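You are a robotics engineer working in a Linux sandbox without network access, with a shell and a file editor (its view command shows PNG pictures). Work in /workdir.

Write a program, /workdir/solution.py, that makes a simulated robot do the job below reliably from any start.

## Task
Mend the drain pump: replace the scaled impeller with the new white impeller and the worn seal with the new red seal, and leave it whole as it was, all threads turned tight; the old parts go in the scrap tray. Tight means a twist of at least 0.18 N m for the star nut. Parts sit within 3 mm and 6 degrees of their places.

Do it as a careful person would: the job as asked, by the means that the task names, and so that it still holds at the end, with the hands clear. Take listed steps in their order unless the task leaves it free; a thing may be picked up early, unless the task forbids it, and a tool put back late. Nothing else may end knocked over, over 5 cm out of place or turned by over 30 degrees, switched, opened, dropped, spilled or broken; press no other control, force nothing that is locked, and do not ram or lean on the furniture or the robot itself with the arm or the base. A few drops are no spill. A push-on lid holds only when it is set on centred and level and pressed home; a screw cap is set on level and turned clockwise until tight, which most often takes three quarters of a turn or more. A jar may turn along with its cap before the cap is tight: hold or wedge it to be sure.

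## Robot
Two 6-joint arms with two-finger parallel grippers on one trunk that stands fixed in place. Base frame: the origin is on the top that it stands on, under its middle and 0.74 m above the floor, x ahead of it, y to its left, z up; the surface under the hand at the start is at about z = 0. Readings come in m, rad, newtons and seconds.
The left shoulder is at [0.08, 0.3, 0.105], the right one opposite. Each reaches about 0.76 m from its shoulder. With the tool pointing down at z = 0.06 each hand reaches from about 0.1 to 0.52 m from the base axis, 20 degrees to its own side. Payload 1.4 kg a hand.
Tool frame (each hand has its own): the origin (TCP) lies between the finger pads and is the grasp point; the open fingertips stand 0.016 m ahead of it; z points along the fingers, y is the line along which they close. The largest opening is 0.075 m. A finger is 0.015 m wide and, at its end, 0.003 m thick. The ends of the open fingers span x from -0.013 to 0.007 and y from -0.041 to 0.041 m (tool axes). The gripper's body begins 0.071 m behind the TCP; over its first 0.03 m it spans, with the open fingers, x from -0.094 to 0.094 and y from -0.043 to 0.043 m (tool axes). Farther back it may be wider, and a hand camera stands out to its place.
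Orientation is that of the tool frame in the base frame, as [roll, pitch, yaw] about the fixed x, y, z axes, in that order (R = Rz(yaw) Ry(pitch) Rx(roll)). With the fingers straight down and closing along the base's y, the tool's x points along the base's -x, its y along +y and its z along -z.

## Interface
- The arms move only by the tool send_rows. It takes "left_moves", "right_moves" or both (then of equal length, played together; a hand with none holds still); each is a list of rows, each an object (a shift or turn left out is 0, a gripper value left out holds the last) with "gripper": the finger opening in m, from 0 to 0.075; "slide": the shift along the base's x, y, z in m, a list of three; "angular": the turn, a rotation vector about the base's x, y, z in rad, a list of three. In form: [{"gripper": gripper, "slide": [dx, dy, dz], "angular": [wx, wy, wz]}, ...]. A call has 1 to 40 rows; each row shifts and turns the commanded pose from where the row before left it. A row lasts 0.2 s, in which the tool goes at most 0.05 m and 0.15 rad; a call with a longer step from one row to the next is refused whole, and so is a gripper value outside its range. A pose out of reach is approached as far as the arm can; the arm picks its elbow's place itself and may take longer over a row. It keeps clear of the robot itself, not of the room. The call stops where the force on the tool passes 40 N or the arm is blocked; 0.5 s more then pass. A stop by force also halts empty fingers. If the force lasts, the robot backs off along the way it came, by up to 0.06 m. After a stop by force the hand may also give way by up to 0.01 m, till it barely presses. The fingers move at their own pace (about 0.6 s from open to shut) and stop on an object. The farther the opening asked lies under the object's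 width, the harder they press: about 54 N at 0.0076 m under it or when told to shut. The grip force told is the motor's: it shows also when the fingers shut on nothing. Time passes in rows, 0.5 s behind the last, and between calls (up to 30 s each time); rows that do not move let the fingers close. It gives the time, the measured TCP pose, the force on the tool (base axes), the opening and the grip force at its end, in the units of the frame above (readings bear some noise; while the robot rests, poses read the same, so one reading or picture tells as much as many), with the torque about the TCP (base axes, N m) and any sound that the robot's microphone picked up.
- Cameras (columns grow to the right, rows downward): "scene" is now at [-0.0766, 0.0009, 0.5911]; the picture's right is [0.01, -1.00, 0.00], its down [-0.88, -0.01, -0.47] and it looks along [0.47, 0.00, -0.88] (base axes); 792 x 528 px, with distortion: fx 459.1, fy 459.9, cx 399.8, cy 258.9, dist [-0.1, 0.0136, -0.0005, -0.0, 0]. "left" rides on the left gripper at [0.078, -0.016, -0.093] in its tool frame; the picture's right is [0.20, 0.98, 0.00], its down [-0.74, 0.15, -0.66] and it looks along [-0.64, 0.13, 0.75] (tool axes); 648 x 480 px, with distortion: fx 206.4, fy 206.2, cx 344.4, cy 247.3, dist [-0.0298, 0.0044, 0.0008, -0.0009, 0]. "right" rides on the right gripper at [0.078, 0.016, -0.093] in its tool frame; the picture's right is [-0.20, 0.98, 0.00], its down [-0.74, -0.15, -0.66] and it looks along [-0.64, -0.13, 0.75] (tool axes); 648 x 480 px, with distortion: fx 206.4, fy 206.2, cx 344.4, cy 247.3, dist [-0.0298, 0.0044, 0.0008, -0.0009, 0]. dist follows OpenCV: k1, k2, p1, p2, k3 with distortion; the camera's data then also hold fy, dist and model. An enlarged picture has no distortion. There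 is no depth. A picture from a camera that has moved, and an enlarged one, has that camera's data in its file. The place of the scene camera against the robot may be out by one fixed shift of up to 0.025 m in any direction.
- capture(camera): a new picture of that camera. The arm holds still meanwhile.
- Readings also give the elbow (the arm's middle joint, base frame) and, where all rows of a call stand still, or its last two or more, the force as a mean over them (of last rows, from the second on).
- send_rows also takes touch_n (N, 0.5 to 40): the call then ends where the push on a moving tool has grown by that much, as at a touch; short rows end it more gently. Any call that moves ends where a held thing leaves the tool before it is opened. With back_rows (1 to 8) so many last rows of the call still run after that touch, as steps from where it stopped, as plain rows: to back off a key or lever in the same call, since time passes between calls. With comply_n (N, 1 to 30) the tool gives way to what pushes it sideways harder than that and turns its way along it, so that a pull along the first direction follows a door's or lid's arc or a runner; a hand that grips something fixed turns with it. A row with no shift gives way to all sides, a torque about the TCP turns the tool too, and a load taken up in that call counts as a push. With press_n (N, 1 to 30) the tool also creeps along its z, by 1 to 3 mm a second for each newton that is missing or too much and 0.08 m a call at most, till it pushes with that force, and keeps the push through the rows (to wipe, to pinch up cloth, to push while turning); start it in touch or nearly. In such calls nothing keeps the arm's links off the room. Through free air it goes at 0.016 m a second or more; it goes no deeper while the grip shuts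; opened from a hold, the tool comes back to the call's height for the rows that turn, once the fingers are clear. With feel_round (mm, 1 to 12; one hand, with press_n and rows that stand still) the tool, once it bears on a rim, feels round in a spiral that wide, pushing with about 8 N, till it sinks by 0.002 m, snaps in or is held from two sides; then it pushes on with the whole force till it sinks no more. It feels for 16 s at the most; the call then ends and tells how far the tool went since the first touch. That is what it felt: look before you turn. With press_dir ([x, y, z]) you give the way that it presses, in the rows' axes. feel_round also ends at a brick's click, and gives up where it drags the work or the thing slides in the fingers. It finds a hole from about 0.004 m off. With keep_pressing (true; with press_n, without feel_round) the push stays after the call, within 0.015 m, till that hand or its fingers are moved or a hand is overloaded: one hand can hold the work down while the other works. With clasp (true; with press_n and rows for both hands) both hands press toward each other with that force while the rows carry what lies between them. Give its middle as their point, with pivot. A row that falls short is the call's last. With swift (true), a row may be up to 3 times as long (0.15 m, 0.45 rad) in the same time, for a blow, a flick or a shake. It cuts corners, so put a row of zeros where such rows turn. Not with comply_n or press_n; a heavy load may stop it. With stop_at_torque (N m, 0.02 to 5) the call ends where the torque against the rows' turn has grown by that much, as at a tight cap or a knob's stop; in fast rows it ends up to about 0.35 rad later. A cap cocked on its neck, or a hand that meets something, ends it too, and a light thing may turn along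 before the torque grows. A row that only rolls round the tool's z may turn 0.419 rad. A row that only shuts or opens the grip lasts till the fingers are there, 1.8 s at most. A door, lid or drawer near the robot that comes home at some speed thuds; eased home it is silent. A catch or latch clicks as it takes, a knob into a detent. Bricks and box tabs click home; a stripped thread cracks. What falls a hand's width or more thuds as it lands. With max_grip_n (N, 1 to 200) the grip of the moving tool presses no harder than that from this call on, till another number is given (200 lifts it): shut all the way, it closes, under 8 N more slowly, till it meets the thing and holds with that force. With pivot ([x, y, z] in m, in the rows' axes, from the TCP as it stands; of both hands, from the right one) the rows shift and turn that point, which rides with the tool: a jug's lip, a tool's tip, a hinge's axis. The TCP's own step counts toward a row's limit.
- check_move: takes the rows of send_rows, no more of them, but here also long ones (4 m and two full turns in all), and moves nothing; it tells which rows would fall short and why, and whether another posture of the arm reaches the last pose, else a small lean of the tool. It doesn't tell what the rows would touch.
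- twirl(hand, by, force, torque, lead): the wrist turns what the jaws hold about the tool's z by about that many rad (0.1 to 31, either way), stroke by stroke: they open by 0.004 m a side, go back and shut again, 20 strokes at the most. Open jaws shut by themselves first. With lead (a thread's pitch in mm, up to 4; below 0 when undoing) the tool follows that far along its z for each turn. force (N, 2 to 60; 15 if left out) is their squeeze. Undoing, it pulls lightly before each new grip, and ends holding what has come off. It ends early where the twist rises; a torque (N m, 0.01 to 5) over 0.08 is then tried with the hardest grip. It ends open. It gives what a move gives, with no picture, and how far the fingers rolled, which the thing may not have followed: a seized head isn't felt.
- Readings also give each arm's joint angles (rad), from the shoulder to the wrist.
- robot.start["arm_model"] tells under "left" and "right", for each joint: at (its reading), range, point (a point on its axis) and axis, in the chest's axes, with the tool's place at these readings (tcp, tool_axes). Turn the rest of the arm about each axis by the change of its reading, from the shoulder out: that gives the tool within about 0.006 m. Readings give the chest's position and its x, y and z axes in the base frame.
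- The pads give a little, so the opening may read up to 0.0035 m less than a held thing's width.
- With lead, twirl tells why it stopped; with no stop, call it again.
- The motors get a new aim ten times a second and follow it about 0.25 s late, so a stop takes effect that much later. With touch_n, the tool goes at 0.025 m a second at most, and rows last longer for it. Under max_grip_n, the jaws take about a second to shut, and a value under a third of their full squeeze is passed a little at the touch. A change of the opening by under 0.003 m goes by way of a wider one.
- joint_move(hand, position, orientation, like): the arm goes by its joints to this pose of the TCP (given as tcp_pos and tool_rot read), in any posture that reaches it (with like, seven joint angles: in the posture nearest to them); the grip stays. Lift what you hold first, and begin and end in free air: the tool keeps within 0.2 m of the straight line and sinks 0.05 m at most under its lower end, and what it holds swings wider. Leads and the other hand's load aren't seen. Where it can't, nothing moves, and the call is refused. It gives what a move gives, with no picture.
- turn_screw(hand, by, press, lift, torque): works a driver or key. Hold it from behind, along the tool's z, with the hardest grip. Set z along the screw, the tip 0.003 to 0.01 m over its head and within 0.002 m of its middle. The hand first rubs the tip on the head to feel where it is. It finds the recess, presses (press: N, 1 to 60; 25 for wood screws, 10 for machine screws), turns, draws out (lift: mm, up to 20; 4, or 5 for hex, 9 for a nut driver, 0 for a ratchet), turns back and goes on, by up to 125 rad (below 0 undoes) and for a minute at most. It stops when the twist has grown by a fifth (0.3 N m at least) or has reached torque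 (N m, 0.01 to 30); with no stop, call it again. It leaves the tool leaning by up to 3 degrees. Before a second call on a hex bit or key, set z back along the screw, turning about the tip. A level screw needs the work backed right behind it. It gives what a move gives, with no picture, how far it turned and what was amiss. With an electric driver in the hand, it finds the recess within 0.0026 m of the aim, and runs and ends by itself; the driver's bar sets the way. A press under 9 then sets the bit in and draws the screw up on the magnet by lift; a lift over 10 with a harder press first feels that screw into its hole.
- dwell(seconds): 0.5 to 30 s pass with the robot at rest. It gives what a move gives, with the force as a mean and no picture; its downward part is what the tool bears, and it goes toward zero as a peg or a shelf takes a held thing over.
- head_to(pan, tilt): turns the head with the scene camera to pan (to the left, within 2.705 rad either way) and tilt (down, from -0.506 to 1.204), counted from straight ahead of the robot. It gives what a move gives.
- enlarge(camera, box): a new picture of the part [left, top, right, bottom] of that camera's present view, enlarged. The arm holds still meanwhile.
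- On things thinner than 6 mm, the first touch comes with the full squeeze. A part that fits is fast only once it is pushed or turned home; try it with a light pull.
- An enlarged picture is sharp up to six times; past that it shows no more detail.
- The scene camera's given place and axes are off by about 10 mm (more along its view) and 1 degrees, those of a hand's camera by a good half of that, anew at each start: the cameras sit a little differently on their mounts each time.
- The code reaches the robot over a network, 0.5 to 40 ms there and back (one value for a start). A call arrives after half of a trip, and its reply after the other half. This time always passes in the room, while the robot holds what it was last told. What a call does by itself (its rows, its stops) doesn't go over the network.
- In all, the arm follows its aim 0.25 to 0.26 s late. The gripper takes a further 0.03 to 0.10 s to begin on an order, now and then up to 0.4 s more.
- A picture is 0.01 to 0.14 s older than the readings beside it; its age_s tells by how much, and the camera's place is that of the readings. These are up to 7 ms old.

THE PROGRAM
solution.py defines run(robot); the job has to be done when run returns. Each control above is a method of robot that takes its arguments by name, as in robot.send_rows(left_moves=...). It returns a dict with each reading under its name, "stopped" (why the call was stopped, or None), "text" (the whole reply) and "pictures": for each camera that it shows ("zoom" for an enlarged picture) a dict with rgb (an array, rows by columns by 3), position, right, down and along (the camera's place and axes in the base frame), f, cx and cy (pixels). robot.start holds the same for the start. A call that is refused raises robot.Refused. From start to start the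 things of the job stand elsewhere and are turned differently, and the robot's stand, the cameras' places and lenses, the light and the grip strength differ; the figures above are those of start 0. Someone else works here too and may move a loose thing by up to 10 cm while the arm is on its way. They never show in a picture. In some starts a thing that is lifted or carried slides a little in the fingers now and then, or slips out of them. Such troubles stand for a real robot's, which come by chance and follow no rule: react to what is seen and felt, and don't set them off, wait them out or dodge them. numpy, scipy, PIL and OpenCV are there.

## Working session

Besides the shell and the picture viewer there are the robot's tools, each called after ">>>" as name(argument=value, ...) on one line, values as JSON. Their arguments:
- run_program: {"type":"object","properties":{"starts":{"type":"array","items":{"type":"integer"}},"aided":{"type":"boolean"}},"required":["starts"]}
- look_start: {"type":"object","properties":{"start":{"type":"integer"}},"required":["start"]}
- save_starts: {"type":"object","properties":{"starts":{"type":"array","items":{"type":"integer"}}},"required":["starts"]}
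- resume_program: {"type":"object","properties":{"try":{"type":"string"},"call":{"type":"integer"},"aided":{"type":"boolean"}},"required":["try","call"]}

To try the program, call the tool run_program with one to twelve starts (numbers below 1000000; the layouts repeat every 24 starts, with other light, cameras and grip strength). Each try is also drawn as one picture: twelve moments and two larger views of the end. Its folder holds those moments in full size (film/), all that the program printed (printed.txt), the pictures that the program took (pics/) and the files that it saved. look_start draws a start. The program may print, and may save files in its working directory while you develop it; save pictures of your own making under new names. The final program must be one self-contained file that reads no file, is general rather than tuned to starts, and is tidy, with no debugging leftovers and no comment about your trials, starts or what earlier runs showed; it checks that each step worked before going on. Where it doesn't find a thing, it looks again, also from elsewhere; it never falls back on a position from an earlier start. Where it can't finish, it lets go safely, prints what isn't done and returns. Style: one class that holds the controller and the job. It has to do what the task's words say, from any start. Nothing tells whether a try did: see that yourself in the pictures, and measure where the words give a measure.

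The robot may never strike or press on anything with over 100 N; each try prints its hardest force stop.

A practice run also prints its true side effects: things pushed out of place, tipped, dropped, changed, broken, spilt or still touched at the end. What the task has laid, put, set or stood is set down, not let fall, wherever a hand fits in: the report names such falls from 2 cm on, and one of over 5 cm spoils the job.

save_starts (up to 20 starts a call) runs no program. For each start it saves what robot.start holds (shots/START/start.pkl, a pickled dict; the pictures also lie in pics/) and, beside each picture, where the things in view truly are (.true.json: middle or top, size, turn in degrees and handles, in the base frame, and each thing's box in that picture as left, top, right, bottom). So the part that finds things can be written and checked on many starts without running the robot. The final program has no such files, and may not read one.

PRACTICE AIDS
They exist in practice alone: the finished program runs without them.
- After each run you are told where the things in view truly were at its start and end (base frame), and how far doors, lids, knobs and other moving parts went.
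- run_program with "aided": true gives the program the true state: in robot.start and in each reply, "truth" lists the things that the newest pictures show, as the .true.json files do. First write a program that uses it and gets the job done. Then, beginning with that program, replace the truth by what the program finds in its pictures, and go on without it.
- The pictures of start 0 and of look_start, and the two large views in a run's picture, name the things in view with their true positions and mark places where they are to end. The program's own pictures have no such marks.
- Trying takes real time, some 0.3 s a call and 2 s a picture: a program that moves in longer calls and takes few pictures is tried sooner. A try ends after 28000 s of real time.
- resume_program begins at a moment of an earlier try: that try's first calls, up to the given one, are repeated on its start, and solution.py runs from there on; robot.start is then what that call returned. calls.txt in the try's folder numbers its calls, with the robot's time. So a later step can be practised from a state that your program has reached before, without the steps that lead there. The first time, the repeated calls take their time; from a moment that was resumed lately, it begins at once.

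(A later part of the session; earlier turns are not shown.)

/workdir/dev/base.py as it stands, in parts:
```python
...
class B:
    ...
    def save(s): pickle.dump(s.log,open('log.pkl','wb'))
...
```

>>> run_program(starts=[98,99,100,101,102,103,104,105,106,107,108,109], aided=false)

```text
start 98: the program ran to its end; ended at 1090 s after 714 calls; force stops 0; side effects: none; picture: runs/026_start98/film.png
truly, at the start (base frame, m): white impeller middle [0.098, -0.123, 0.027], turned -106.0 degrees; red seal middle [0.29, -0.078, 0.021], turned -67.0 degrees; pump housing middle [0.167, 0.15, 0.091], turned -90.0 degrees; clamp ring middle [0.2, 0.15, 0.097], turned -90.0 degrees; star nut middle [0.243, 0.15, 0.105], turned -90.0 degrees; star nut middle [0.156, 0.2, 0.105], turned -90.0 degrees; star nut middle [0.156, 0.1, 0.105], turned -90.0 degrees; worn seal middle [0.185, 0.15, 0.058], turned -90.0 degrees; second bench meter range knob middle [0.363, -0.371, 0.05], turned to 0.0 degrees (shut 0.0, open 180.0); bench meter middle [0.49, -0.31, 0.045], turned -90.0 degrees; pump leaflet middle [0.488, 0.155, 0.133], turned -83.0 degrees; spares block middle [0.277, -0.048, 0.011], turned -67.0 degrees; notebook middle [0.505, -0.594, 0.007], turned -95.0 degrees; scrap tray middle [0.23, 0.477, 0.015], turned -54.0 degrees
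truly, at the end (base frame, m): red seal middle [0.185, 0.15, 0.058], turned 89.0 degrees; pump housing middle [0.167, 0.15, 0.091], turned -90.0 degrees; clamp ring middle [0.2, 0.15, 0.097], turned -90.0 degrees; star nut middle [0.243, 0.15, 0.105], turned -85.0 degrees; star nut middle [0.156, 0.2, 0.105], turned -86.0 degrees; star nut middle [0.156, 0.1, 0.105], turned -55.0 degrees; worn seal middle [0.247, 0.458, 0.007], turned -48.0 degrees; scrap tray middle [0.226, 0.482, 0.015], turned -54.0 degrees; second bench meter range knob middle [0.363, -0.371, 0.05], turned to 0.0 degrees (shut 0.0, open 180.0); door lock middle [0.135, -0.745, 0.01], turned -82.0 degrees; notebook middle [0.505, -0.594, 0.007], turned -95.0 degrees; bench meter middle [0.49, -0.31, 0.045], turned -90.0 degrees; brown mailer left inner wall middle [0.097, -0.86, 0.002], turned to 0.0 degrees (shut 90.0, open 0.0); brown mailer left wall top middle [0.097, -0.894, 0.002], turned to 0.0 degrees (shut 90.0, open 0.0)
truly, parts that move: second bench meter range knob turns from 0 (shut) to 180 (open) degrees: 0 at the start, 0 to 0 on the way, 0 at the end; brown mailer left inner wall turns from 90 (shut) to 0 (open) degrees: 0 at the start, 0 to 0 on the way, 0 at the end; brown mailer left wall top turns from 90 (shut) to 0 (open) degrees: 0 at the start, 0 to 0 on the way, 0 at the end
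The pump is mended.

start 99: the program ran to its end; ended at 1184 s after 749 calls; force stops 0; side effects: none; picture: runs/026_start99/film.png
truly, at the start (base frame, m): white impeller middle [0.313, 0.27, 0.027], turned -107.0 degrees; red seal middle [0.305, -0.081, 0.021], turned -57.0 degrees; pump housing middle [0.167, 0.15, 0.091], turned -90.0 degrees; clamp ring middle [0.2, 0.15, 0.097], turned -90.0 degrees; star nut middle [0.243, 0.15, 0.105], turned -90.0 degrees; star nut middle [0.156, 0.2, 0.105], turned -90.0 degrees; star nut middle [0.156, 0.1, 0.105], turned -90.0 degrees; worn seal middle [0.185, 0.15, 0.058], turned -90.0 degrees; scrap top [0.133, 0.499, 0.004], turned -63.0 degrees; second bench meter range knob middle [0.363, -0.37, 0.05], turned to 0.0 degrees (shut 0.0, open 180.0); pump leaflet middle [0.486, 0.27, 0.133], turned -92.0 degrees; bench meter middle [0.49, -0.31, 0.045], turned -90.0 degrees; spares block middle [0.288, -0.054, 0.011], turned -57.0 degrees; notebook middle [0.505, -0.594, 0.007], turned -95.0 degrees; scrap tray middle [0.133, 0.499, 0.015], turned -63.0 degrees
truly, at the end (base frame, m): white impeller middle [0.186, 0.15, 0.053], turned -63.0 degrees; red seal middle [0.184, 0.15, 0.058], turned 72.0 degrees; pump housing middle [0.167, 0.15, 0.091], turned -89.0 degrees; clamp ring middle [0.201, 0.15, 0.097], turned -90.0 degrees; star nut middle [0.243, 0.15, 0.105], turned 0.0 degrees; star nut middle [0.156, 0.2, 0.105], turned -6.0 degrees; star nut middle [0.156, 0.1, 0.105], turned -6.0 degrees; scaled impeller middle [0.114, 0.533, 0.031], turned 41.0 degrees; worn seal middle [0.144, 0.47, 0.007], turned -19.0 degrees; scrap top [0.127, 0.502, 0.004], turned -63.0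 degrees; scrap tray middle [0.127, 0.502, 0.015], turned -63.0 degrees; second bench meter range knob middle [0.363, -0.37, 0.05], turned to 0.0 degrees (shut 0.0, open 180.0); door lock middle [0.135, -0.745, 0.01], turned -82.0 degrees; notebook middle [0.505, -0.594, 0.007], turned -95.0 degrees; bench meter middle [0.49, -0.31, 0.045], turned -90.0 degrees; pump leaflet middle [0.486, 0.27, 0.133], turned -92.0 degrees
truly, parts that move: second bench meter range knob turns from 0 (shut) to 180 (open) degrees: 0 at the start, 0 to 0 on the way, 0 at the end; brown mailer left inner wall turns from 90 (shut) to 0 (open) degrees: 0 at the start, 0 to 0 on the way, 0 at the end
Mishap: the first nut has slipped out of the fingers.
The pump is mended.

start 100: the program ran to its end; ended at 1161 s after 766 calls; force stops 0; side effects: none; picture: runs/026_start100/film.png
truly, at the start (base frame, m): white impeller middle [0.289, -0.167, 0.027], turned -168.0 degrees; red seal middle [0.131, -0.517, 0.021], turned -111.0 degrees; pump housing middle [0.167, -0.15, 0.091], turned -90.0 degrees; clamp ring middle [0.2, -0.15, 0.097], turned -90.0 degrees; star nut middle [0.243, -0.15, 0.105], turned -90.0 degrees; star nut middle [0.156, -0.1, 0.105], turned -90.0 degrees; star nut middle [0.156, -0.2, 0.105], turned -90.0 degrees; scrap top [0.234, 0.171, 0.004], turned -126.0 degrees; pump leaflet middle [0.505, -0.152, 0.133], turned -91.0 degrees; scrap tray middle [0.234, 0.171, 0.015], turned -126.0 degrees; bench meter middle [0.49, -0.61, 0.045], turned -90.0 degrees; spares block middle [0.143, -0.487, 0.011], turned -111.0 degrees; second bench meter range knob middle [0.363, -0.671, 0.05], turned to 0.0 degrees (shut 0.0, open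 180.0)
truly, at the end (base frame, m): red seal middle [0.185, -0.15, 0.058], turned -33.0 degrees; pump housing middle [0.167, -0.15, 0.091], turned -90.0 degrees; clamp ring middle [0.199, -0.15, 0.097], turned -90.0 degrees; star nut middle [0.243, -0.15, 0.105], turned 1.0 degrees; star nut middle [0.156, -0.1, 0.105], turned 8.0 degrees; star nut middle [0.156, -0.2, 0.105], turned -49.0 degrees; scaled impeller middle [0.22, 0.147, 0.031], turned -64.0 degrees; worn seal middle [0.252, 0.199, 0.007], turned -154.0 degrees; scrap top [0.237, 0.176, 0.004], turned -126.0 degrees; spares block middle [0.142, -0.487, 0.011], turned -111.0 degrees; second bench meter range knob middle [0.363, -0.671, 0.05], turned to 0.0 degrees (shut 0.0, open 180.0); bench meter middle [0.49, -0.61, 0.045], turned -90.0 degrees; scrap tray middle [0.237, 0.176, 0.015], turned -126.0 degrees
truly, parts that move: second bench meter range knob turns from 0 (shut) to 180 (open) degrees: 0 at the start, 0 to 0 on the way, 0 at the end
The pump is mended.

start 101: the program ran to its end; ended at 1111 s after 726 calls; force stops 0; side effects: none; picture: runs/026_start101/film.png
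truly, at the start (base frame, m): white impeller middle [0.393, -0.246, 0.027], turned 154.0 degrees; red seal middle [0.156, -0.172, 0.021], turned -123.0 degrees; pump housing middle [0.167, 0.05, 0.091], turned -90.0 degrees; clamp ring middle [0.2, 0.05, 0.097], turned -90.0 degrees; star nut middle [0.243, 0.05, 0.105], turned -90.0 degrees; star nut middle [0.156, 0.1, 0.105], turned -90.0 degrees; star nut middle [0.156, 0.0, 0.105], turned -90.0 degrees; worn seal middle [0.185, 0.05, 0.058], turned -90.0 degrees; scrap top [0.26, 0.36, 0.004], turned -64.0 degrees; bench meter middle [0.49, -0.41, 0.045], turned -90.0 degrees; scrap tray middle [0.26, 0.36, 0.015], turned -64.0 degrees; second bench meter range knob middle [0.363, -0.471, 0.05], turned to 0.0 degrees (shut 0.0, open 180.0); pump leaflet middle [0.503, 0.092, 0.133], turned -94.0 degrees; spares block middle [0.173, -0.145, 0.011], turned -123.0 degrees; notebook middle [0.505, -0.694, 0.007], turned -95.0 degrees
truly, at the end (base frame, m): red seal middle [0.185, 0.05, 0.058], turned 130.0 degrees; pump housing middle [0.167, 0.05, 0.091], turned -90.0 degrees; clamp ring middle [0.199, 0.05, 0.097], turned -90.0 degrees; star nut middle [0.243, 0.05, 0.105], turned -23.0 degrees; star nut middle [0.156, 0.1, 0.105], turned -37.0 degrees; star nut middle [0.156, 0.0, 0.105], turned -41.0 degrees; scaled impeller middle [0.243, 0.398, 0.031], turned 2.0 degrees; worn seal middle [0.273, 0.338, 0.007], turned -56.0 degrees; scrap top [0.257, 0.365, 0.004], turned -64.0 degrees; second bench meter range knob middle [0.363, -0.471, 0.05], turned to 0.0 degrees (shut 0.0, open 180.0); scrap tray middle [0.257, 0.365, 0.015], turned -64.0 degrees; bench meter middle [0.49, -0.41, 0.045], turned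 -90.0 degrees; door lock middle [0.135, -0.845, 0.01], turned -82.0 degrees; spares block middle [0.173, -0.145, 0.011], turned -123.0 degrees; notebook middle [0.505, -0.694, 0.007], turned -95.0 degrees
truly, parts that move: second bench meter range knob turns from 0 (shut) to 180 (open) degrees: 0 at the start, 0 to 0 on the way, 0 at the end
The pump is mended.

start 102: the program ran to its end; ended at 1118 s after 725 calls; force stops 0; side effects: none; picture: runs/026_start102/film.png
truly, at the start (base frame, m): white impeller middle [0.211, -0.193, 0.027], turned 50.0 degrees; red seal middle [0.262, -0.423, 0.021], turned -102.0 degrees; pump housing middle [0.167, -0.05, 0.091], turned -90.0 degrees; clamp ring middle [0.2, -0.05, 0.097], turned -90.0 degrees; star nut middle [0.243, -0.05, 0.105], turned -90.0 degrees; star nut middle [0.156, 0.0, 0.105], turned -90.0 degrees; star nut middle [0.156, -0.1, 0.105], turned -90.0 degrees; worn seal middle [0.185, -0.05, 0.058], turned -90.0 degrees; scrap top [0.288, 0.243, 0.004], turned -103.0 degrees; scrap tray middle [0.288, 0.243, 0.015], turned -103.0 degrees; spares block middle [0.269, -0.392, 0.011], turned -102.0 degrees; bench meter middle [0.49, -0.51, 0.045], turned -90.0 degrees; second bench meter range knob middle [0.363, -0.571, 0.05], turned to 0.0 degrees (shut 0.0, open 180.0); pump leaflet middle [0.482, 0.004, 0.133], turned -90.0 degrees
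truly, at the end (base frame, m): red seal middle [0.185, -0.051, 0.058], turned -14.0 degrees; pump housing middle [0.167, -0.05, 0.091], turned -90.0 degrees; clamp ring middle [0.199, -0.05, 0.097], turned -91.0 degrees; star nut middle [0.243, -0.05, 0.105], turned -47.0 degrees; star nut middle [0.156, 0.0, 0.105], turned -84.0 degrees; star nut middle [0.156, -0.1, 0.105], turned -61.0 degrees; scaled impeller middle [0.283, 0.215, 0.031], turned -41.0 degrees; worn seal middle [0.294, 0.272, 0.007], turned -42.0 degrees; scrap top [0.284, 0.247, 0.004], turned -103.0 degrees; spares block middle [0.269, -0.391, 0.011], turned -102.0 degrees; second bench meter range knob middle [0.363, -0.571, 0.05], turned to 0.0 degrees (shut 0.0, open 180.0); scrap tray middle [0.284, 0.247, 0.015], turned -103.0 degrees; bench meter middle [0.49, -0.51, 0.045], turned -90.0 degrees
truly, parts that move: second bench meter range knob turns from 0 (shut) to 180 (open) degrees: 0 at the start, 0 to 0 on the way, 0 at the end
The pump is mended.

start 103: the program ran to its end; ended at 1079 s after 710 calls; force stops 0; side effects: none; picture: runs/026_start103/film.png
truly, at the start (base frame, m): white impeller middle [0.182, -0.186, 0.027], turned -109.0 degrees; red seal middle [0.112, -0.076, 0.021], turned -121.0 degrees; pump housing middle [0.167, 0.15, 0.091], turned -90.0 degrees; clamp ring middle [0.2, 0.15, 0.097], turned -90.0 degrees; star nut middle [0.243, 0.15, 0.105], turned -90.0 degrees; star nut middle [0.156, 0.2, 0.105], turned -90.0 degrees; star nut middle [0.156, 0.1, 0.105], turned -90.0 degrees; scrap top [0.217, 0.376, 0.004], turned -75.0 degrees; second bench meter range knob middle [0.363, -0.371, 0.05], turned to 0.0 degrees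 (shut 0.0, open 180.0); bench meter middle [0.49, -0.31, 0.045], turned -90.0 degrees; scrap tray middle [0.217, 0.376, 0.015], turned -75.0 degrees; pump leaflet middle [0.462, 0.148, 0.133], turned -90.0 degrees; notebook middle [0.505, -0.594, 0.007], turned -95.0 degrees; spares block middle [0.128, -0.049, 0.011], turned -121.0 degrees
truly, at the end (base frame, m): red seal middle [0.185, 0.15, 0.058], turned -34.0 degrees; pump housing middle [0.167, 0.15, 0.091], turned -90.0 degrees; clamp ring middle [0.2, 0.15, 0.097], turned -90.0 degrees; star nut middle [0.243, 0.15, 0.105], turned -68.0 degrees; star nut middle [0.156, 0.2, 0.105], turned -38.0 degrees; star nut middle [0.156, 0.1, 0.105], turned -37.0 degrees; scaled impeller middle [0.205, 0.417, 0.031], turned 0.0 degrees; worn seal middle [0.226, 0.357, 0.007], turned -77.0 degrees; scrap top [0.215, 0.381, 0.004], turned -75.0 degrees; scrap tray middle [0.215, 0.381, 0.015], turned -75.0 degrees; second bench meter range knob middle [0.363, -0.371, 0.05], turned to 0.0 degrees (shut 0.0, open 180.0); door lock middle [0.135, -0.745, 0.01], turned -82.0 degrees; notebook middle [0.505, -0.594, 0.007], turned -95.0 degrees; bench meter middle [0.49, -0.31, 0.045], turned -90.0 degrees; brown mailer left inner wall middle [0.097, -0.86, 0.002], turned to 0.0 degrees (shut 90.0, open 0.0); brown mailer left wall top middle [0.097, -0.894, 0.002], turned to 0.0 degrees (shut 90.0, open 0.0)
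truly, parts that move: second bench meter range knob turns from 0 (shut) to 180 (open) degrees: 0 at the start, 0 to 0 on the way, 0 at the end; brown mailer left inner wall turns from 90 (shut) to 0 (open) degrees: 0 at the start, 0 to 0 on the way, 0 at the end; brown mailer left wall top turns from 90 (shut) to 0 (open) degrees: 0 at the start, 0 to 0 on the way, 0 at the end
The pump is mended.

start 104: the program ran to its end; ended at 1090 s after 696 calls; force stops 0; side effects: none; picture: runs/026_start104/film.png
truly, at the start (base frame, m): white impeller middle [0.232, -0.35, 0.027], turned 138.0 degrees; red seal middle [0.148, -0.53, 0.021], turned -64.0 degrees; pump housing middle [0.167, -0.15, 0.091], turned -90.0 degrees; clamp ring middle [0.2, -0.15, 0.097], turned -90.0 degrees; star nut middle [0.243, -0.15, 0.105], turned -90.0 degrees; star nut middle [0.156, -0.1, 0.105], turned -90.0 degrees; star nut middle [0.156, -0.2, 0.105], turned -90.0 degrees; worn seal middle [0.185, -0.15, 0.058], turned -90.0 degrees; scrap top [0.162, 0.104, 0.004], turned -62.0 degrees; pump leaflet middle [0.472, -0.174, 0.133], turned -94.0 degrees; spares block middle [0.134, -0.501, 0.011], turned -64.0 degrees; scrap tray middle [0.162, 0.104, 0.015], turned -62.0 degrees; bench meter middle [0.49, -0.61, 0.045], turned -90.0 degrees; second bench meter range knob middle [0.363, -0.671, 0.05], turned to 0.0 degrees (shut 0.0, open 180.0)
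truly, at the end (base frame, m): red seal middle [0.186, -0.15, 0.058], turned 8.0 degrees; pump housing middle [0.166, -0.15, 0.091], turned -91.0 degrees; clamp ring middle [0.199, -0.15, 0.097], turned -90.0 degrees; star nut middle [0.243, -0.15, 0.105], turned 15.0 degrees; star nut middle [0.156, -0.1, 0.105], turned -45.0 degrees; star nut middle [0.156, -0.2, 0.105], turned -88.0 degrees; scaled impeller middle [0.147, 0.134, 0.031], turned -171.0 degrees; worn seal middle [0.178, 0.077, 0.007], turned -16.0 degrees; scrap top [0.162, 0.104, 0.004], turned -62.0 degrees; spares block middle [0.134, -0.501, 0.011], turned -65.0 degrees; second bench meter range knob middle [0.363, -0.671, 0.05], turned to 0.0 degrees (shut 0.0, open 180.0); bench meter middle [0.49, -0.61, 0.045], turned -90.0 degrees; scrap tray middle [0.162, 0.104, 0.015], turned -62.0 degrees; pump leaflet middle [0.472, -0.174, 0.133], turned -94.0 degrees
truly, parts that move: second bench meter range knob turns from 0 (shut) to 180 (open) degrees: 0 at the start, 0 to 0 on the way, 0 at the end
The pump is mended.

start 105: the program ran to its end; ended at 1053 s after 708 calls; force stops 0; side effects: none; picture: runs/026_start105/film.png
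truly, at the start (base frame, m): white impeller middle [0.308, 0.279, 0.027], turned 97.0 degrees; red seal middle [0.171, -0.149, 0.021], turned -59.0 degrees; pump housing middle [0.167, 0.15, 0.091], turned -90.0 degrees; clamp ring middle [0.2, 0.15, 0.097], turned -90.0 degrees; star nut middle [0.243, 0.15, 0.105], turned -90.0 degrees; star nut middle [0.156, 0.2, 0.105], turned -90.0 degrees; star nut middle [0.156, 0.1, 0.105], turned -90.0 degrees; worn seal middle [0.185, 0.15, 0.058], turned -90.0 degrees; scrap top [0.198, 0.503, 0.004], turned -112.0 degrees; second bench meter range knob middle [0.363, -0.371, 0.05], turned to 0.0 degrees (shut 0.0, open 180.0); bench meter middle [0.49, -0.31, 0.045], turned -90.0 degrees; pump leaflet middle [0.509, 0.097, 0.133], turned -92.0 degrees; scrap tray middle [0.198, 0.503, 0.015], turned -112.0 degrees; spares block middle [0.154, -0.122, 0.011], turned -59.0 degrees; notebook middle [0.505, -0.594, 0.007], turned -95.0 degrees
truly, at the end (base frame, m): white impeller middle [0.186, 0.15, 0.053], turned 51.0 degrees; red seal middle [0.185, 0.15, 0.058], turned -59.0 degrees; pump housing middle [0.166, 0.15, 0.091], turned -90.0 degrees; clamp ring middle [0.2, 0.15, 0.097], turned -90.0 degrees; star nut middle [0.243, 0.15, 0.105], turned -35.0 degrees; star nut middle [0.156, 0.2, 0.105], turned -32.0 degrees; star nut middle [0.156, 0.1, 0.105], turned -4.0 degrees; scrap tray middle [0.194, 0.506, 0.015], turned -111.0 degrees; second bench meter range knob middle [0.363, -0.371, 0.05], turned to 0.0 degrees (shut 0.0, open 180.0); door lock middle [0.135, -0.745, 0.01], turned -82.0 degrees; notebook middle [0.505, -0.594, 0.007], turned -95.0 degrees; bench meter middle [0.49, -0.31, 0.045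], turned -90.0 degrees; brown mailer left inner wall middle [0.097, -0.86, 0.002], turned to 0.0 degrees (shut 90.0, open 0.0); spares block middle [0.154, -0.121, 0.011], turned -59.0 degrees; brown mailer left wall top middle [0.097, -0.894, 0.002], turned to 0.0 degrees (shut 90.0, open 0.0)
truly, parts that move: second bench meter range knob turns from 0 (shut) to 180 (open) degrees: 0 at the start, 0 to 0 on the way, 0 at the end; brown mailer left inner wall turns from 90 (shut) to 0 (open) degrees: 0 at the start, 0 to 0 on the way, 0 at the end; brown mailer left wall top turns from 90 (shut) to 0 (open) degrees: 0 at the start, 0 to 0 on the way, 0 at the end
The pump is mended.

start 106: the program ran to its end; ended at 1118 s after 729 calls; force stops 0; side effects: none; picture: runs/026_start106/film.png
truly, at the start (base frame, m): white impeller middle [0.081, -0.075, 0.027], turned -155.0 degrees; red seal middle [0.31, -0.295, 0.021], turned -89.0 degrees; pump housing middle [0.167, 0.05, 0.091], turned -90.0 degrees; clamp ring middle [0.2, 0.05, 0.097], turned -90.0 degrees; star nut middle [0.243, 0.05, 0.105], turned -90.0 degrees; star nut middle [0.156, 0.1, 0.105], turned -90.0 degrees; star nut middle [0.156, 0.0, 0.105], turned -90.0 degrees; scrap top [0.212, 0.377, 0.004], turned -93.0 degrees; spares block middle [0.309, -0.263, 0.011], turned -89.0 degrees; bench meter middle [0.49, -0.41, 0.045], turned -90.0 degrees; scrap tray middle [0.212, 0.377, 0.015], turned -93.0 degrees; second bench meter range knob middle [0.363, -0.471, 0.05], turned to 0.0 degrees (shut 0.0, open 180.0); pump leaflet middle [0.419, 0.065, 0.133], turned -86.0 degrees; notebook middle [0.505, -0.694, 0.007], turned -95.0 degrees
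truly, at the end (base frame, m): red seal middle [0.185, 0.05, 0.058], turned 174.0 degrees; pump housing middle [0.167, 0.05, 0.091], turned -89.0 degrees; clamp ring middle [0.2, 0.05, 0.097], turned -90.0 degrees; star nut middle [0.243, 0.05, 0.105], turned -35.0 degrees; star nut middle [0.156, 0.1, 0.105], turned -6.0 degrees; star nut middle [0.156, 0.0, 0.105], turned -36.0 degrees; scaled impeller middle [0.21, 0.348, 0.031], turned 45.0 degrees; worn seal middle [0.217, 0.408, 0.007], turned -71.0 degrees; scrap top [0.21, 0.381, 0.004], turned -93.0 degrees; scrap tray middle [0.21, 0.381, 0.015], turned -93.0 degrees; second bench meter range knob middle [0.363, -0.471, 0.05], turned to 0.0 degrees (shut 0.0, open 180.0); spares block middle [0.309, -0.263, 0.011], turned -89.0 degrees; bench meter middle [0.49, -0.41, 0.045], turned -90.0 degrees; door lock middle [0.135, -0.845, 0.01], turned -82.0 degrees; notebook middle [0.505, -0.694, 0.007], turned -95.0 degrees
truly, parts that move: second bench meter range knob turns from 0 (shut) to 180 (open) degrees: 0 at the start, 0 to 0 on the way, 0 at the end
The pump is mended.

start 107: the program ran to its end; ended at 1148 s after 744 calls; force stops 0; side effects: none; picture: runs/026_start107/film.png
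truly, at the start (base frame, m): white impeller middle [0.059, -0.143, 0.027], turned -34.0 degrees; red seal middle [0.24, -0.222, 0.021], turned -97.0 degrees; pump housing middle [0.167, 0.05, 0.091], turned -90.0 degrees; clamp ring middle [0.2, 0.05, 0.097], turned -90.0 degrees; star nut middle [0.243, 0.05, 0.105], turned -90.0 degrees; star nut middle [0.156, 0.1, 0.105], turned -90.0 degrees; star nut middle [0.156, 0.0, 0.105], turned -90.0 degrees; worn seal middle [0.185, 0.05, 0.058], turned -90.0 degrees; scrap top [0.264, 0.251, 0.004], turned -98.0 degrees; bench meter middle [0.49, -0.41, 0.045], turned -90.0 degrees; second bench meter range knob middle [0.363, -0.471, 0.05], turned to 0.0 degrees (shut 0.0, open 180.0); scrap tray middle [0.264, 0.251, 0.015], turned -98.0 degrees; spares block middle [0.244, -0.19, 0.011], turned -97.0 degrees; pump leaflet middle [0.478, 0.051, 0.133], turned -94.0 degrees; notebook middle [0.505, -0.694, 0.007], turned -95.0 degrees
truly, at the end (base frame, m): red seal middle [0.185, 0.051, 0.058], turned -117.0 degrees; pump housing middle [0.166, 0.05, 0.091], turned -90.0 degrees; clamp ring middle [0.2, 0.05, 0.097], turned -90.0 degrees; star nut middle [0.243, 0.05, 0.105], turned -39.0 degrees; star nut middle [0.156, 0.1, 0.105], turned -16.0 degrees; star nut middle [0.156, 0.0, 0.105], turned -62.0 degrees; scaled impeller middle [0.262, 0.223, 0.031], turned -46.0 degrees; worn seal middle [0.265, 0.283, 0.007], turned -84.0 degrees; scrap top [0.264, 0.257, 0.004], turned -98.0 degrees; second bench meter range knob middle [0.363, -0.471, 0.05], turned to 0.0 degrees (shut 0.0, open 180.0); scrap tray middle [0.264, 0.257, 0.015], turned -98.0 degrees; bench meter middle [0.49, -0.41, 0.045],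 turned -90.0 degrees; spares block middle [0.244, -0.19, 0.011], turned -98.0 degrees; door lock middle [0.135, -0.845, 0.01], turned -82.0 degrees; notebook middle [0.505, -0.694, 0.007], turned -95.0 degrees
truly, parts that move: second bench meter range knob turns from 0 (shut) to 180 (open) degrees: 0 at the start, 0 to 0 on the way, 0 at the end
Mishap: something is in the way of the first nut.
The pump is mended.

start 108: the program ran to its end; ended at 1262 s after 883 calls; force stops 0; side effects: none; picture: runs/026_start108/film.png
truly, at the start (base frame, m): white impeller middle [0.232, -0.255, 0.027], turned -52.0 degrees; red seal middle [0.192, -0.091, 0.021], turned -73.0 degrees; pump housing middle [0.167, 0.15, 0.091], turned -90.0 degrees; clamp ring middle [0.2, 0.15, 0.097], turned -90.0 degrees; star nut middle [0.243, 0.15, 0.105], turned -90.0 degrees; star nut middle [0.156, 0.2, 0.105], turned -90.0 degrees; star nut middle [0.156, 0.1, 0.105], turned -90.0 degrees; worn seal middle [0.185, 0.15, 0.058], turned -90.0 degrees; scrap top [0.185, 0.476, 0.004], turned -57.0 degrees; second bench meter range knob middle [0.363, -0.371, 0.05], turned to 0.0 degrees (shut 0.0, open 180.0); bench meter middle [0.49, -0.31, 0.045], turned -90.0 degrees; pump leaflet middle [0.47, 0.25, 0.133], turned -104.0 degrees; scrap tray middle [0.185, 0.476, 0.015], turned -57.0 degrees; spares block middle [0.182, -0.06, 0.011], turned -73.0 degrees; notebook middle [0.505, -0.594, 0.007], turned -95.0 degrees
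truly, at the end (base frame, m): red seal middle [0.185, 0.15, 0.058], turned -5.0 degrees; pump housing middle [0.166, 0.15, 0.091], turned -90.0 degrees; clamp ring middle [0.199, 0.15, 0.097], turned -90.0 degrees; star nut middle [0.243, 0.15, 0.105], turned -43.0 degrees; star nut middle [0.156, 0.2, 0.105], turned -48.0 degrees; star nut middle [0.156, 0.1, 0.105], turned -53.0 degrees; worn seal middle [0.2, 0.453, 0.007], turned -40.0 degrees; scrap top [0.18, 0.479, 0.004], turned -57.0 degrees; scrap tray middle [0.18, 0.479, 0.015], turned -57.0 degrees; second bench meter range knob middle [0.363, -0.371, 0.05], turned to 0.0 degrees (shut 0.0, open 180.0); door lock middle [0.135, -0.745, 0.01], turned -82.0 degrees; notebook middle [0.505, -0.594, 0.007], turned -95.0 degrees; bench meter middle [0.49, -0.31, 0.045], turned -90.0 degrees; pump leaflet middle [0.47, 0.25, 0.133], turned -104.0 degrees; brown mailer left inner wall middle [0.097, -0.86, 0.002], turned to 0.0 degrees (shut 90.0, open 0.0); brown mailer left wall top middle [0.097, -0.894, 0.002], turned to 0.0 degrees (shut 90.0, open 0.0)
truly, parts that move: second bench meter range knob turns from 0 (shut) to 180 (open) degrees: 0 at the start, 0 to 0 on the way, 0 at the end; brown mailer left inner wall turns from 90 (shut) to 0 (open) degrees: 0 at the start, 0 to 0 on the way, 0 at the end; brown mailer left wall top turns from 90 (shut) to 0 (open) degrees: 0 at the start, 0 to 0 on the way, 0 at the end
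Mishap: the white impeller does not go home.
The pump is mended.

start 109: the program ran to its end; ended at 1133 s after 736 calls; force stops 0; side effects: none; picture: runs/026_start109/film.png
truly, at the start (base frame, m): white impeller middle [0.204, -0.233, 0.027], turned 120.0 degrees; red seal middle [0.269, -0.392, 0.021], turned -52.0 degrees; pump housing middle [0.167, -0.05, 0.091], turned -90.0 degrees; clamp ring middle [0.2, -0.05, 0.097], turned -90.0 degrees; star nut middle [0.243, -0.05, 0.105], turned -90.0 degrees; star nut middle [0.156, 0.0, 0.105], turned -90.0 degrees; star nut middle [0.156, -0.1, 0.105], turned -90.0 degrees; scrap top [0.224, 0.197, 0.004], turned -83.0 degrees; spares block middle [0.25, -0.367, 0.011], turned -52.0 degrees; scrap tray middle [0.224, 0.197, 0.015], turned -83.0 degrees; pump leaflet middle [0.467, -0.097, 0.133], turned -83.0 degrees; second bench meter range knob middle [0.363, -0.571, 0.05], turned to 0.0 degrees (shut 0.0, open 180.0); bench meter middle [0.49, -0.51, 0.045], turned -90.0 degrees
truly, at the end (base frame, m): red seal middle [0.186, -0.05, 0.058], turned 46.0 degrees; pump housing middle [0.166, -0.05, 0.091], turned -90.0 degrees; clamp ring middle [0.178, -0.062, 0.097], turned 150.0 degrees; star nut middle [0.243, -0.05, 0.105], turned 5.0 degrees; star nut middle [0.156, 0.0, 0.105], turned 113.0 degrees; star nut middle [0.156, -0.1, 0.105], turned 3.0 degrees; scaled impeller middle [0.216, 0.233, 0.031], turned -85.0 degrees; worn seal middle [0.227, 0.166, 0.007], turned -164.0 degrees; scrap top [0.218, 0.195, 0.004], turned -84.0 degrees; second bench meter range knob middle [0.363, -0.571, 0.05], turned to 0.0 degrees (shut 0.0, open 180.0); spares block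 middle [0.249, -0.367, 0.011], turned -52.0 degrees; bench meter middle [0.49, -0.51, 0.045], turned -90.0 degrees; scrap tray middle [0.218, 0.195, 0.015], turned -84.0 degrees
truly, parts that move: second bench meter range knob turns from 0 (shut) to 180 (open) degrees: 0 at the start, 0 to 0 on the way, 0 at the end
The pump is mended.
```

```bash
cd /workdir; python3 dev/ends.py 026; cat dev/ends.py; ls runs | grep -E "start(13|37|61|85)$"; ls runs/026_start109 runs/026_start109/pics | head -30
```

```text
# ends.py prefix : last picture of the pump from above in each try, and the last frame of the film
import sys,glob,os,json,cv2,numpy as np
from PIL import Image
runs=sorted(glob.glob('/workdir/runs/'+sys.argv[1]+'*'),key=lambda d:int(d.split('start')[1]))
def cell(f,w,t):
    im=np.array(Image.open(f).convert('RGB')); im=cv2.resize(im,(w,w*3//4),interpolation=cv2.INTER_AREA); cv2.putText(im,t,(4,18),0,.6,(255,255,0),2); return im
def sheet(ims,c,out):
    ims=ims+[ims[0]*0]*(-len(ims)%c); Image.fromarray(np.vstack([np.hstack(ims[i:i+c]) for i in range(0,len(ims),c)])).save(out)
A=[];B=[]
for d in runs:
    fs=sorted(glob.glob(d+'/pics/*.png'),key=lambda f:int(os.path.basename(f).split('_')[0]))
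    A.append(cell(fs[-2],400,d.split('start')[1]))
    im=np.array(Image.open(sorted(glob.glob(d+'/film/*.png'))[-1]).convert('RGB')); h,w=im.shape[:2]
    im=cv2.resize(im[int(h*.08):int(h*.68),:int(w*.8)],(500,250),interpolation=cv2.INTER_AREA); cv2.putText(im,d.split('start')[1],(4,18),0,.6,(255,255,0),2); B.append(im)
sheet(A,4,'/workdir/v/a.png'); sheet(B,3,'/workdir/v/b.png')
016_start13
021_start61
023_start85
runs/026_start109:
calls.txt
film
film.png
pics
printed.txt
solution.py

runs/026_start109/pics:
000_left.json
000_left.png
000_right.json
000_right.png
000_scene.json
000_scene.png
001_zoom.json
001_zoom.png
005_zoom.json
005_zoom.png
008_zoom.json
008_zoom.png
010_zoom.json
010_zoom.png
013_zoom.json
013_zoom.png
016_zoom.json
016_zoom.png
019_zoom.json
019_zoom.png
021_zoom.json
```

View /workdir/v/a.png

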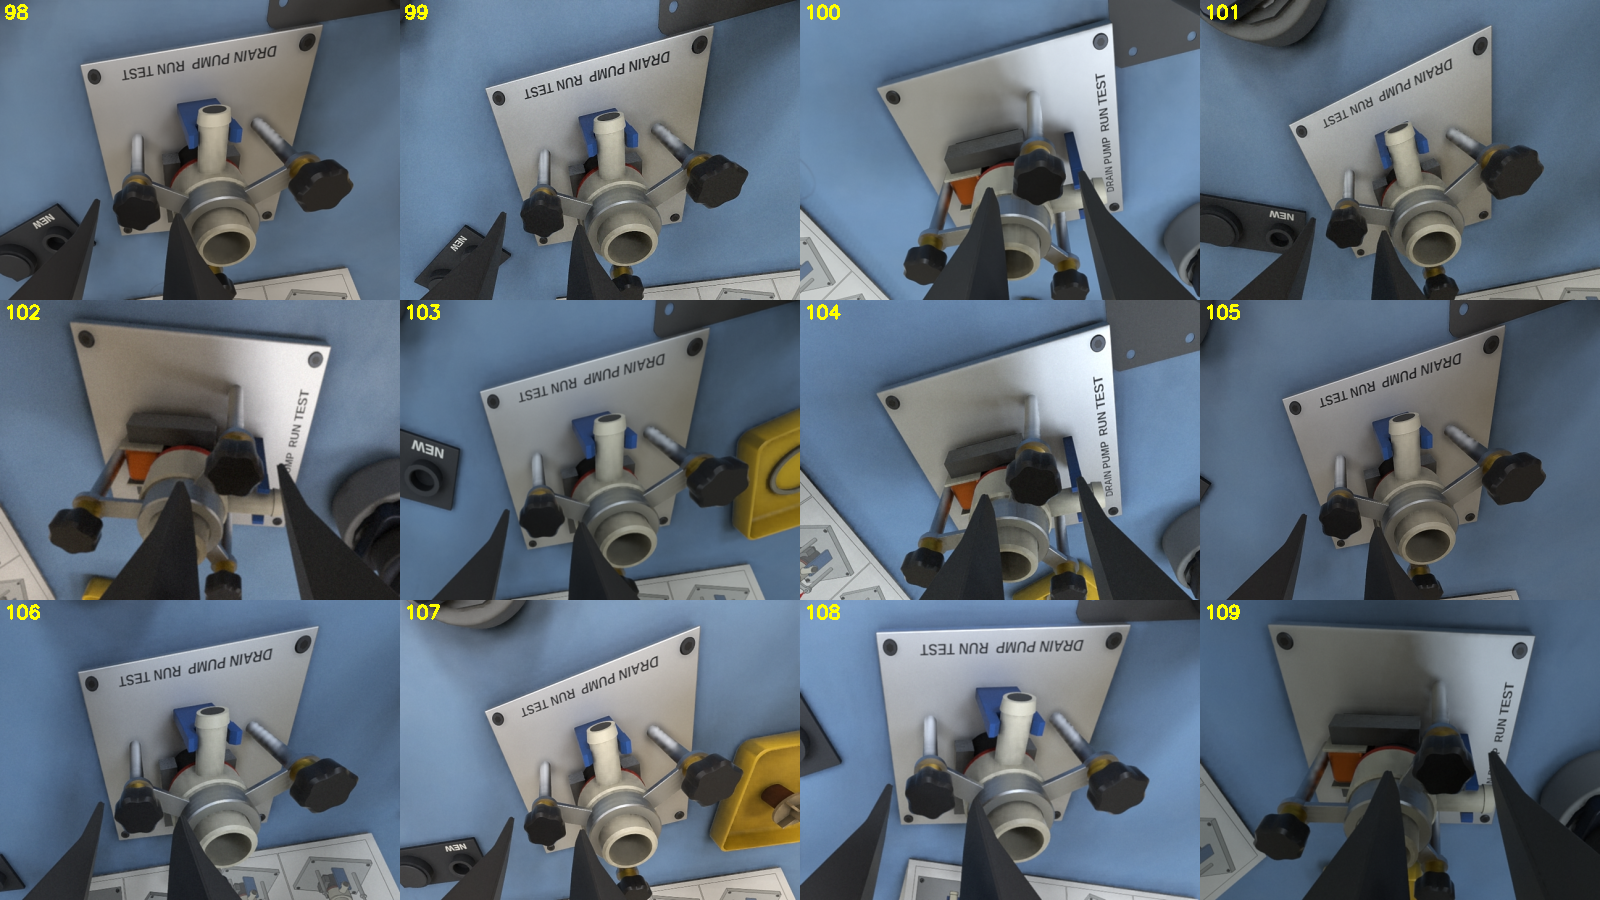

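View /workdir/v/b.png

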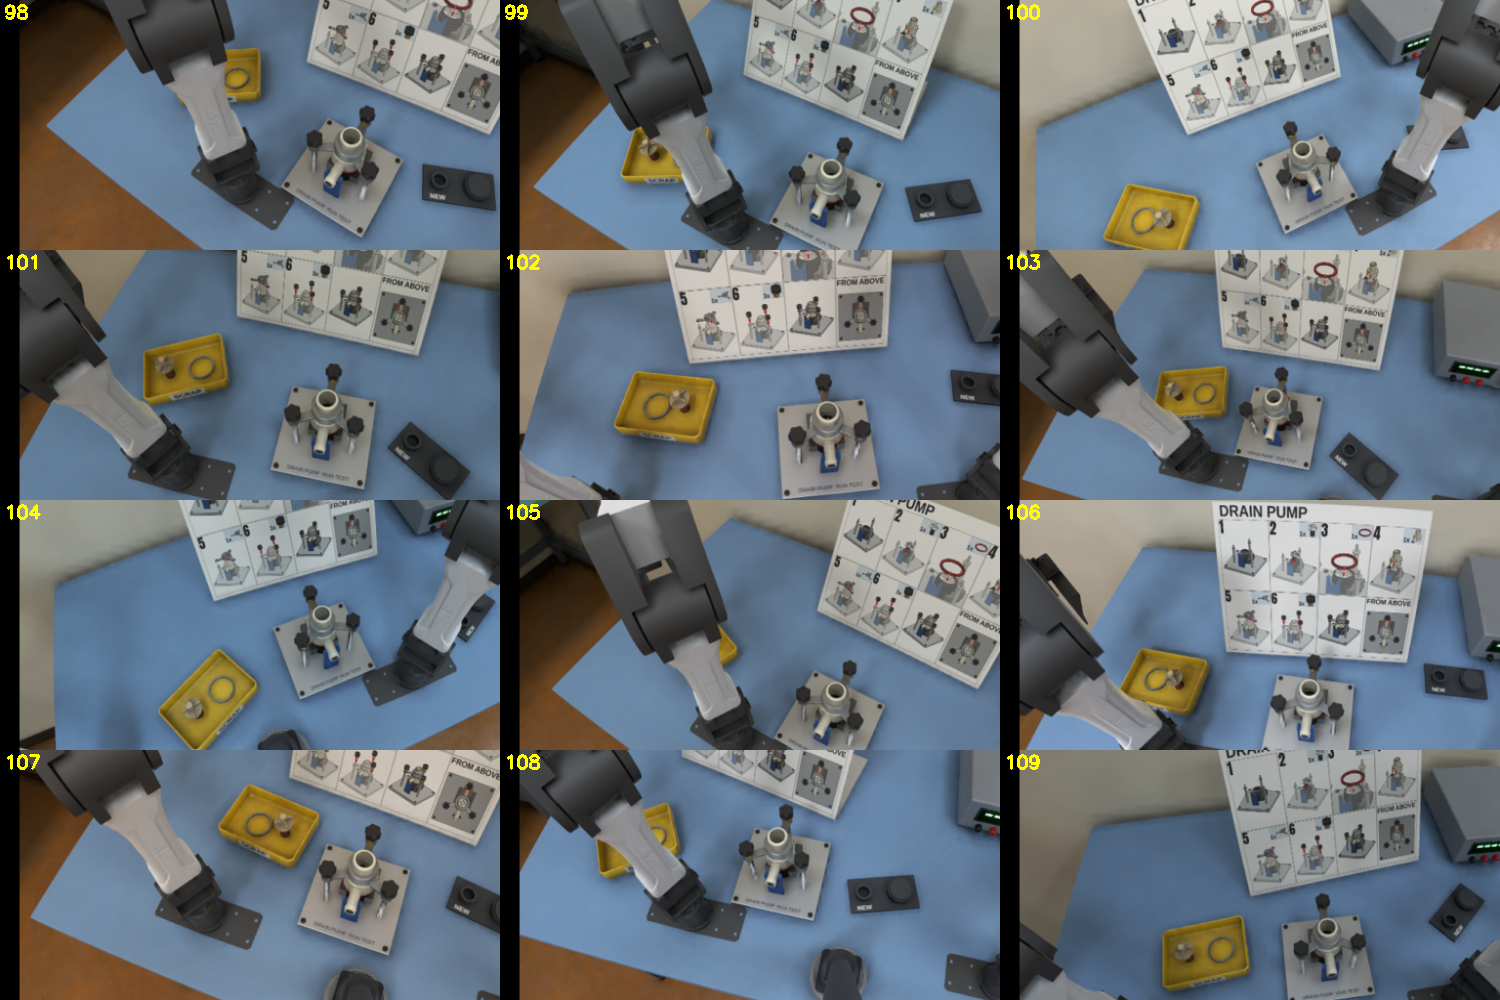

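```bash
cd /workdir; head -5 runs/026_start109/calls.txt | cut -c1-250; cat runs/026_start109/pics/010_zoom.json | cut -c1-600; wc -l runs/026_start109/calls.txt; grep -n "plan clamp ring\|park clamp ring" runs/016_start13/out.txt runs/021_start61/out.txt runs/023_start85/out.txt | cut -c1-200; grep -n "clamp ring" runs/021_start61/out.txt | cut -c1-200
```

```text
1 0.1 s enlarge
2 5.8 s send_rows
3 9.7 s send_rows
4 9.7 s enlarge
5 14.7 s send_rows
{"position": [0.1187, -0.1541, 0.2666], "right": [-0.781, 0.6237, 0.0327], "down": [0.4235, 0.4905, 0.7617], "along": [0.459, 0.6087, -0.6472], "f": 195.9, "cx": 342.5, "cy": 248.8, "age_s": 0.013}
736 runs/026_start109/calls.txt
runs/016_start13/out.txt:49:197/367 plan clamp ring right -15.5 [ 0.  0.  0.]
runs/016_start13/out.txt:53:206/383 park clamp ring [ 236. -508.    0.] [-0.  -0.  -0.1]
runs/016_start13/out.txt:148:426/647 plan clamp ring right -15.9 [ 0.  0.  0.]
runs/021_start61/out.txt:79:248/462 plan clamp ring right -15.4 [ 0.  0.  0.]
runs/021_start61/out.txt:83:256/474 park clamp ring [ 236. -508.    0.] [-0.  -0.   0.2]
runs/021_start61/out.txt:90:263/484 plan clamp ring right -15.5 [ 0.   0.  -0.8]
runs/021_start61/out.txt:98:275/504 park clamp ring [ 236. -508.    0.] [-0. -0.  0.]
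runs/021_start61/out.txt:230:570/899 plan clamp ring right -16.0 [ 0.  0.  0.]
runs/023_start85/out.txt:83:356/1113 plan clamp ring right -17.5 [ 0.  0.  0.] (0, 11, 49.5, 64)
runs/023_start85/out.txt:87:364/1126 park clamp ring [ 164. -508.    0.] [-0.   0.  -0.6]
runs/023_start85/out.txt:223:688/1598 plan clamp ring right -16.1 [ 0.  0.  0.] (0, 11, 49.5, 64)
78:247/462 ===== take off the clamp ring
79:248/462 plan clamp ring right -15.4 [ 0.  0.  0.]
83:256/474 park clamp ring [ 236. -508.    0.] [-0.  -0.   0.2]
84:256/474 TEST DROP clamp ring 10 32 [ 255.5 -223.2  185. ]
89:262/484 relocate clamp ring 0.72217697 [  -6.1   66.1 -163.8] TRUE [267, -234, 9] yaw -169.0 tilt 0
90:263/484 plan clamp ring right -15.5 [ 0.   0.  -0.8]
94:266/492 relocate clamp ring 0.69922584 [ 0.6  2.   0.3] TRUE [267, -234, 9] yaw -169.0 tilt 0
98:275/504 park clamp ring [ 236. -508.    0.] [-0. -0.  0.]
101:286/518 set down clamp ring [ 234.7 -508.1   -0.9] lag 5.3 [0.0, -0.3, 5.0]
229:569/899 ===== fit the clamp ring
230:570/899 plan clamp ring right -16.0 [ 0.  0.  0.]
234:573/908 relocate clamp ring 0.7989408 [-1.7 -3.6 -0.3] TRUE [231, -521, 9] yaw 168.0 tilt 0
255:615/945 inserted clamp ring aside 0.6 above 0.6 askew 0.3 [0.4, 1.6, 4.3]
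257:620/948 fitted clamp ring q0.89 aside 0.6 above 0.5 askew 0.3 TRUE [199, -50, 97] yaw -90.0 tilt 0
```

```bash
cd /workdir; cat > dev/sheet2.py <<'EOF'
# sheet2.py run:first:last[:step] ... : pictures of a final-build run between two calls
import sys,glob,os,cv2,numpy as np
from PIL import Image
ims=[]
for a in sys.argv[1:]:
    r,lo,hi,*st=a.split(':'); st=int(st[0]) if st else 1
    fs=sorted(glob.glob('/workdir/runs/%s/pics/*.png'%r),key=lambda f:int(os.path.basename(f).split('_')[0]))
    fs=[f for f in fs if int(lo)<=int(os.path.basename(f).split('_')[0])<=int(hi)][::st]
    for f in fs:
        im=cv2.resize(np.array(Image.open(f).convert('RGB')),(266,200),interpolation=cv2.INTER_AREA); cv2.putText(im,r.split('start')[1]+':'+os.path.basename(f)[:3],(4,16),0,.5,(255,255,0),2); ims.append(im)
c=6; ims+=[ims[0]*0]*(-len(ims)%c); Image.fromarray(np.vstack([np.hstack(ims[i:i+c]) for i in range(0,len(ims),c)])).save('/workdir/v/a.png'); print(len(ims))
EOF
ls runs/026_start109/pics/*.png | wc -l; ls runs/026_start109/pics/*.png | tail -2; python3 dev/sheet2.py 026_start109:180:720:8
```

```text
184
runs/026_start109/pics/790_zoom.png
runs/026_start109/pics/791_zoom.png
18
```

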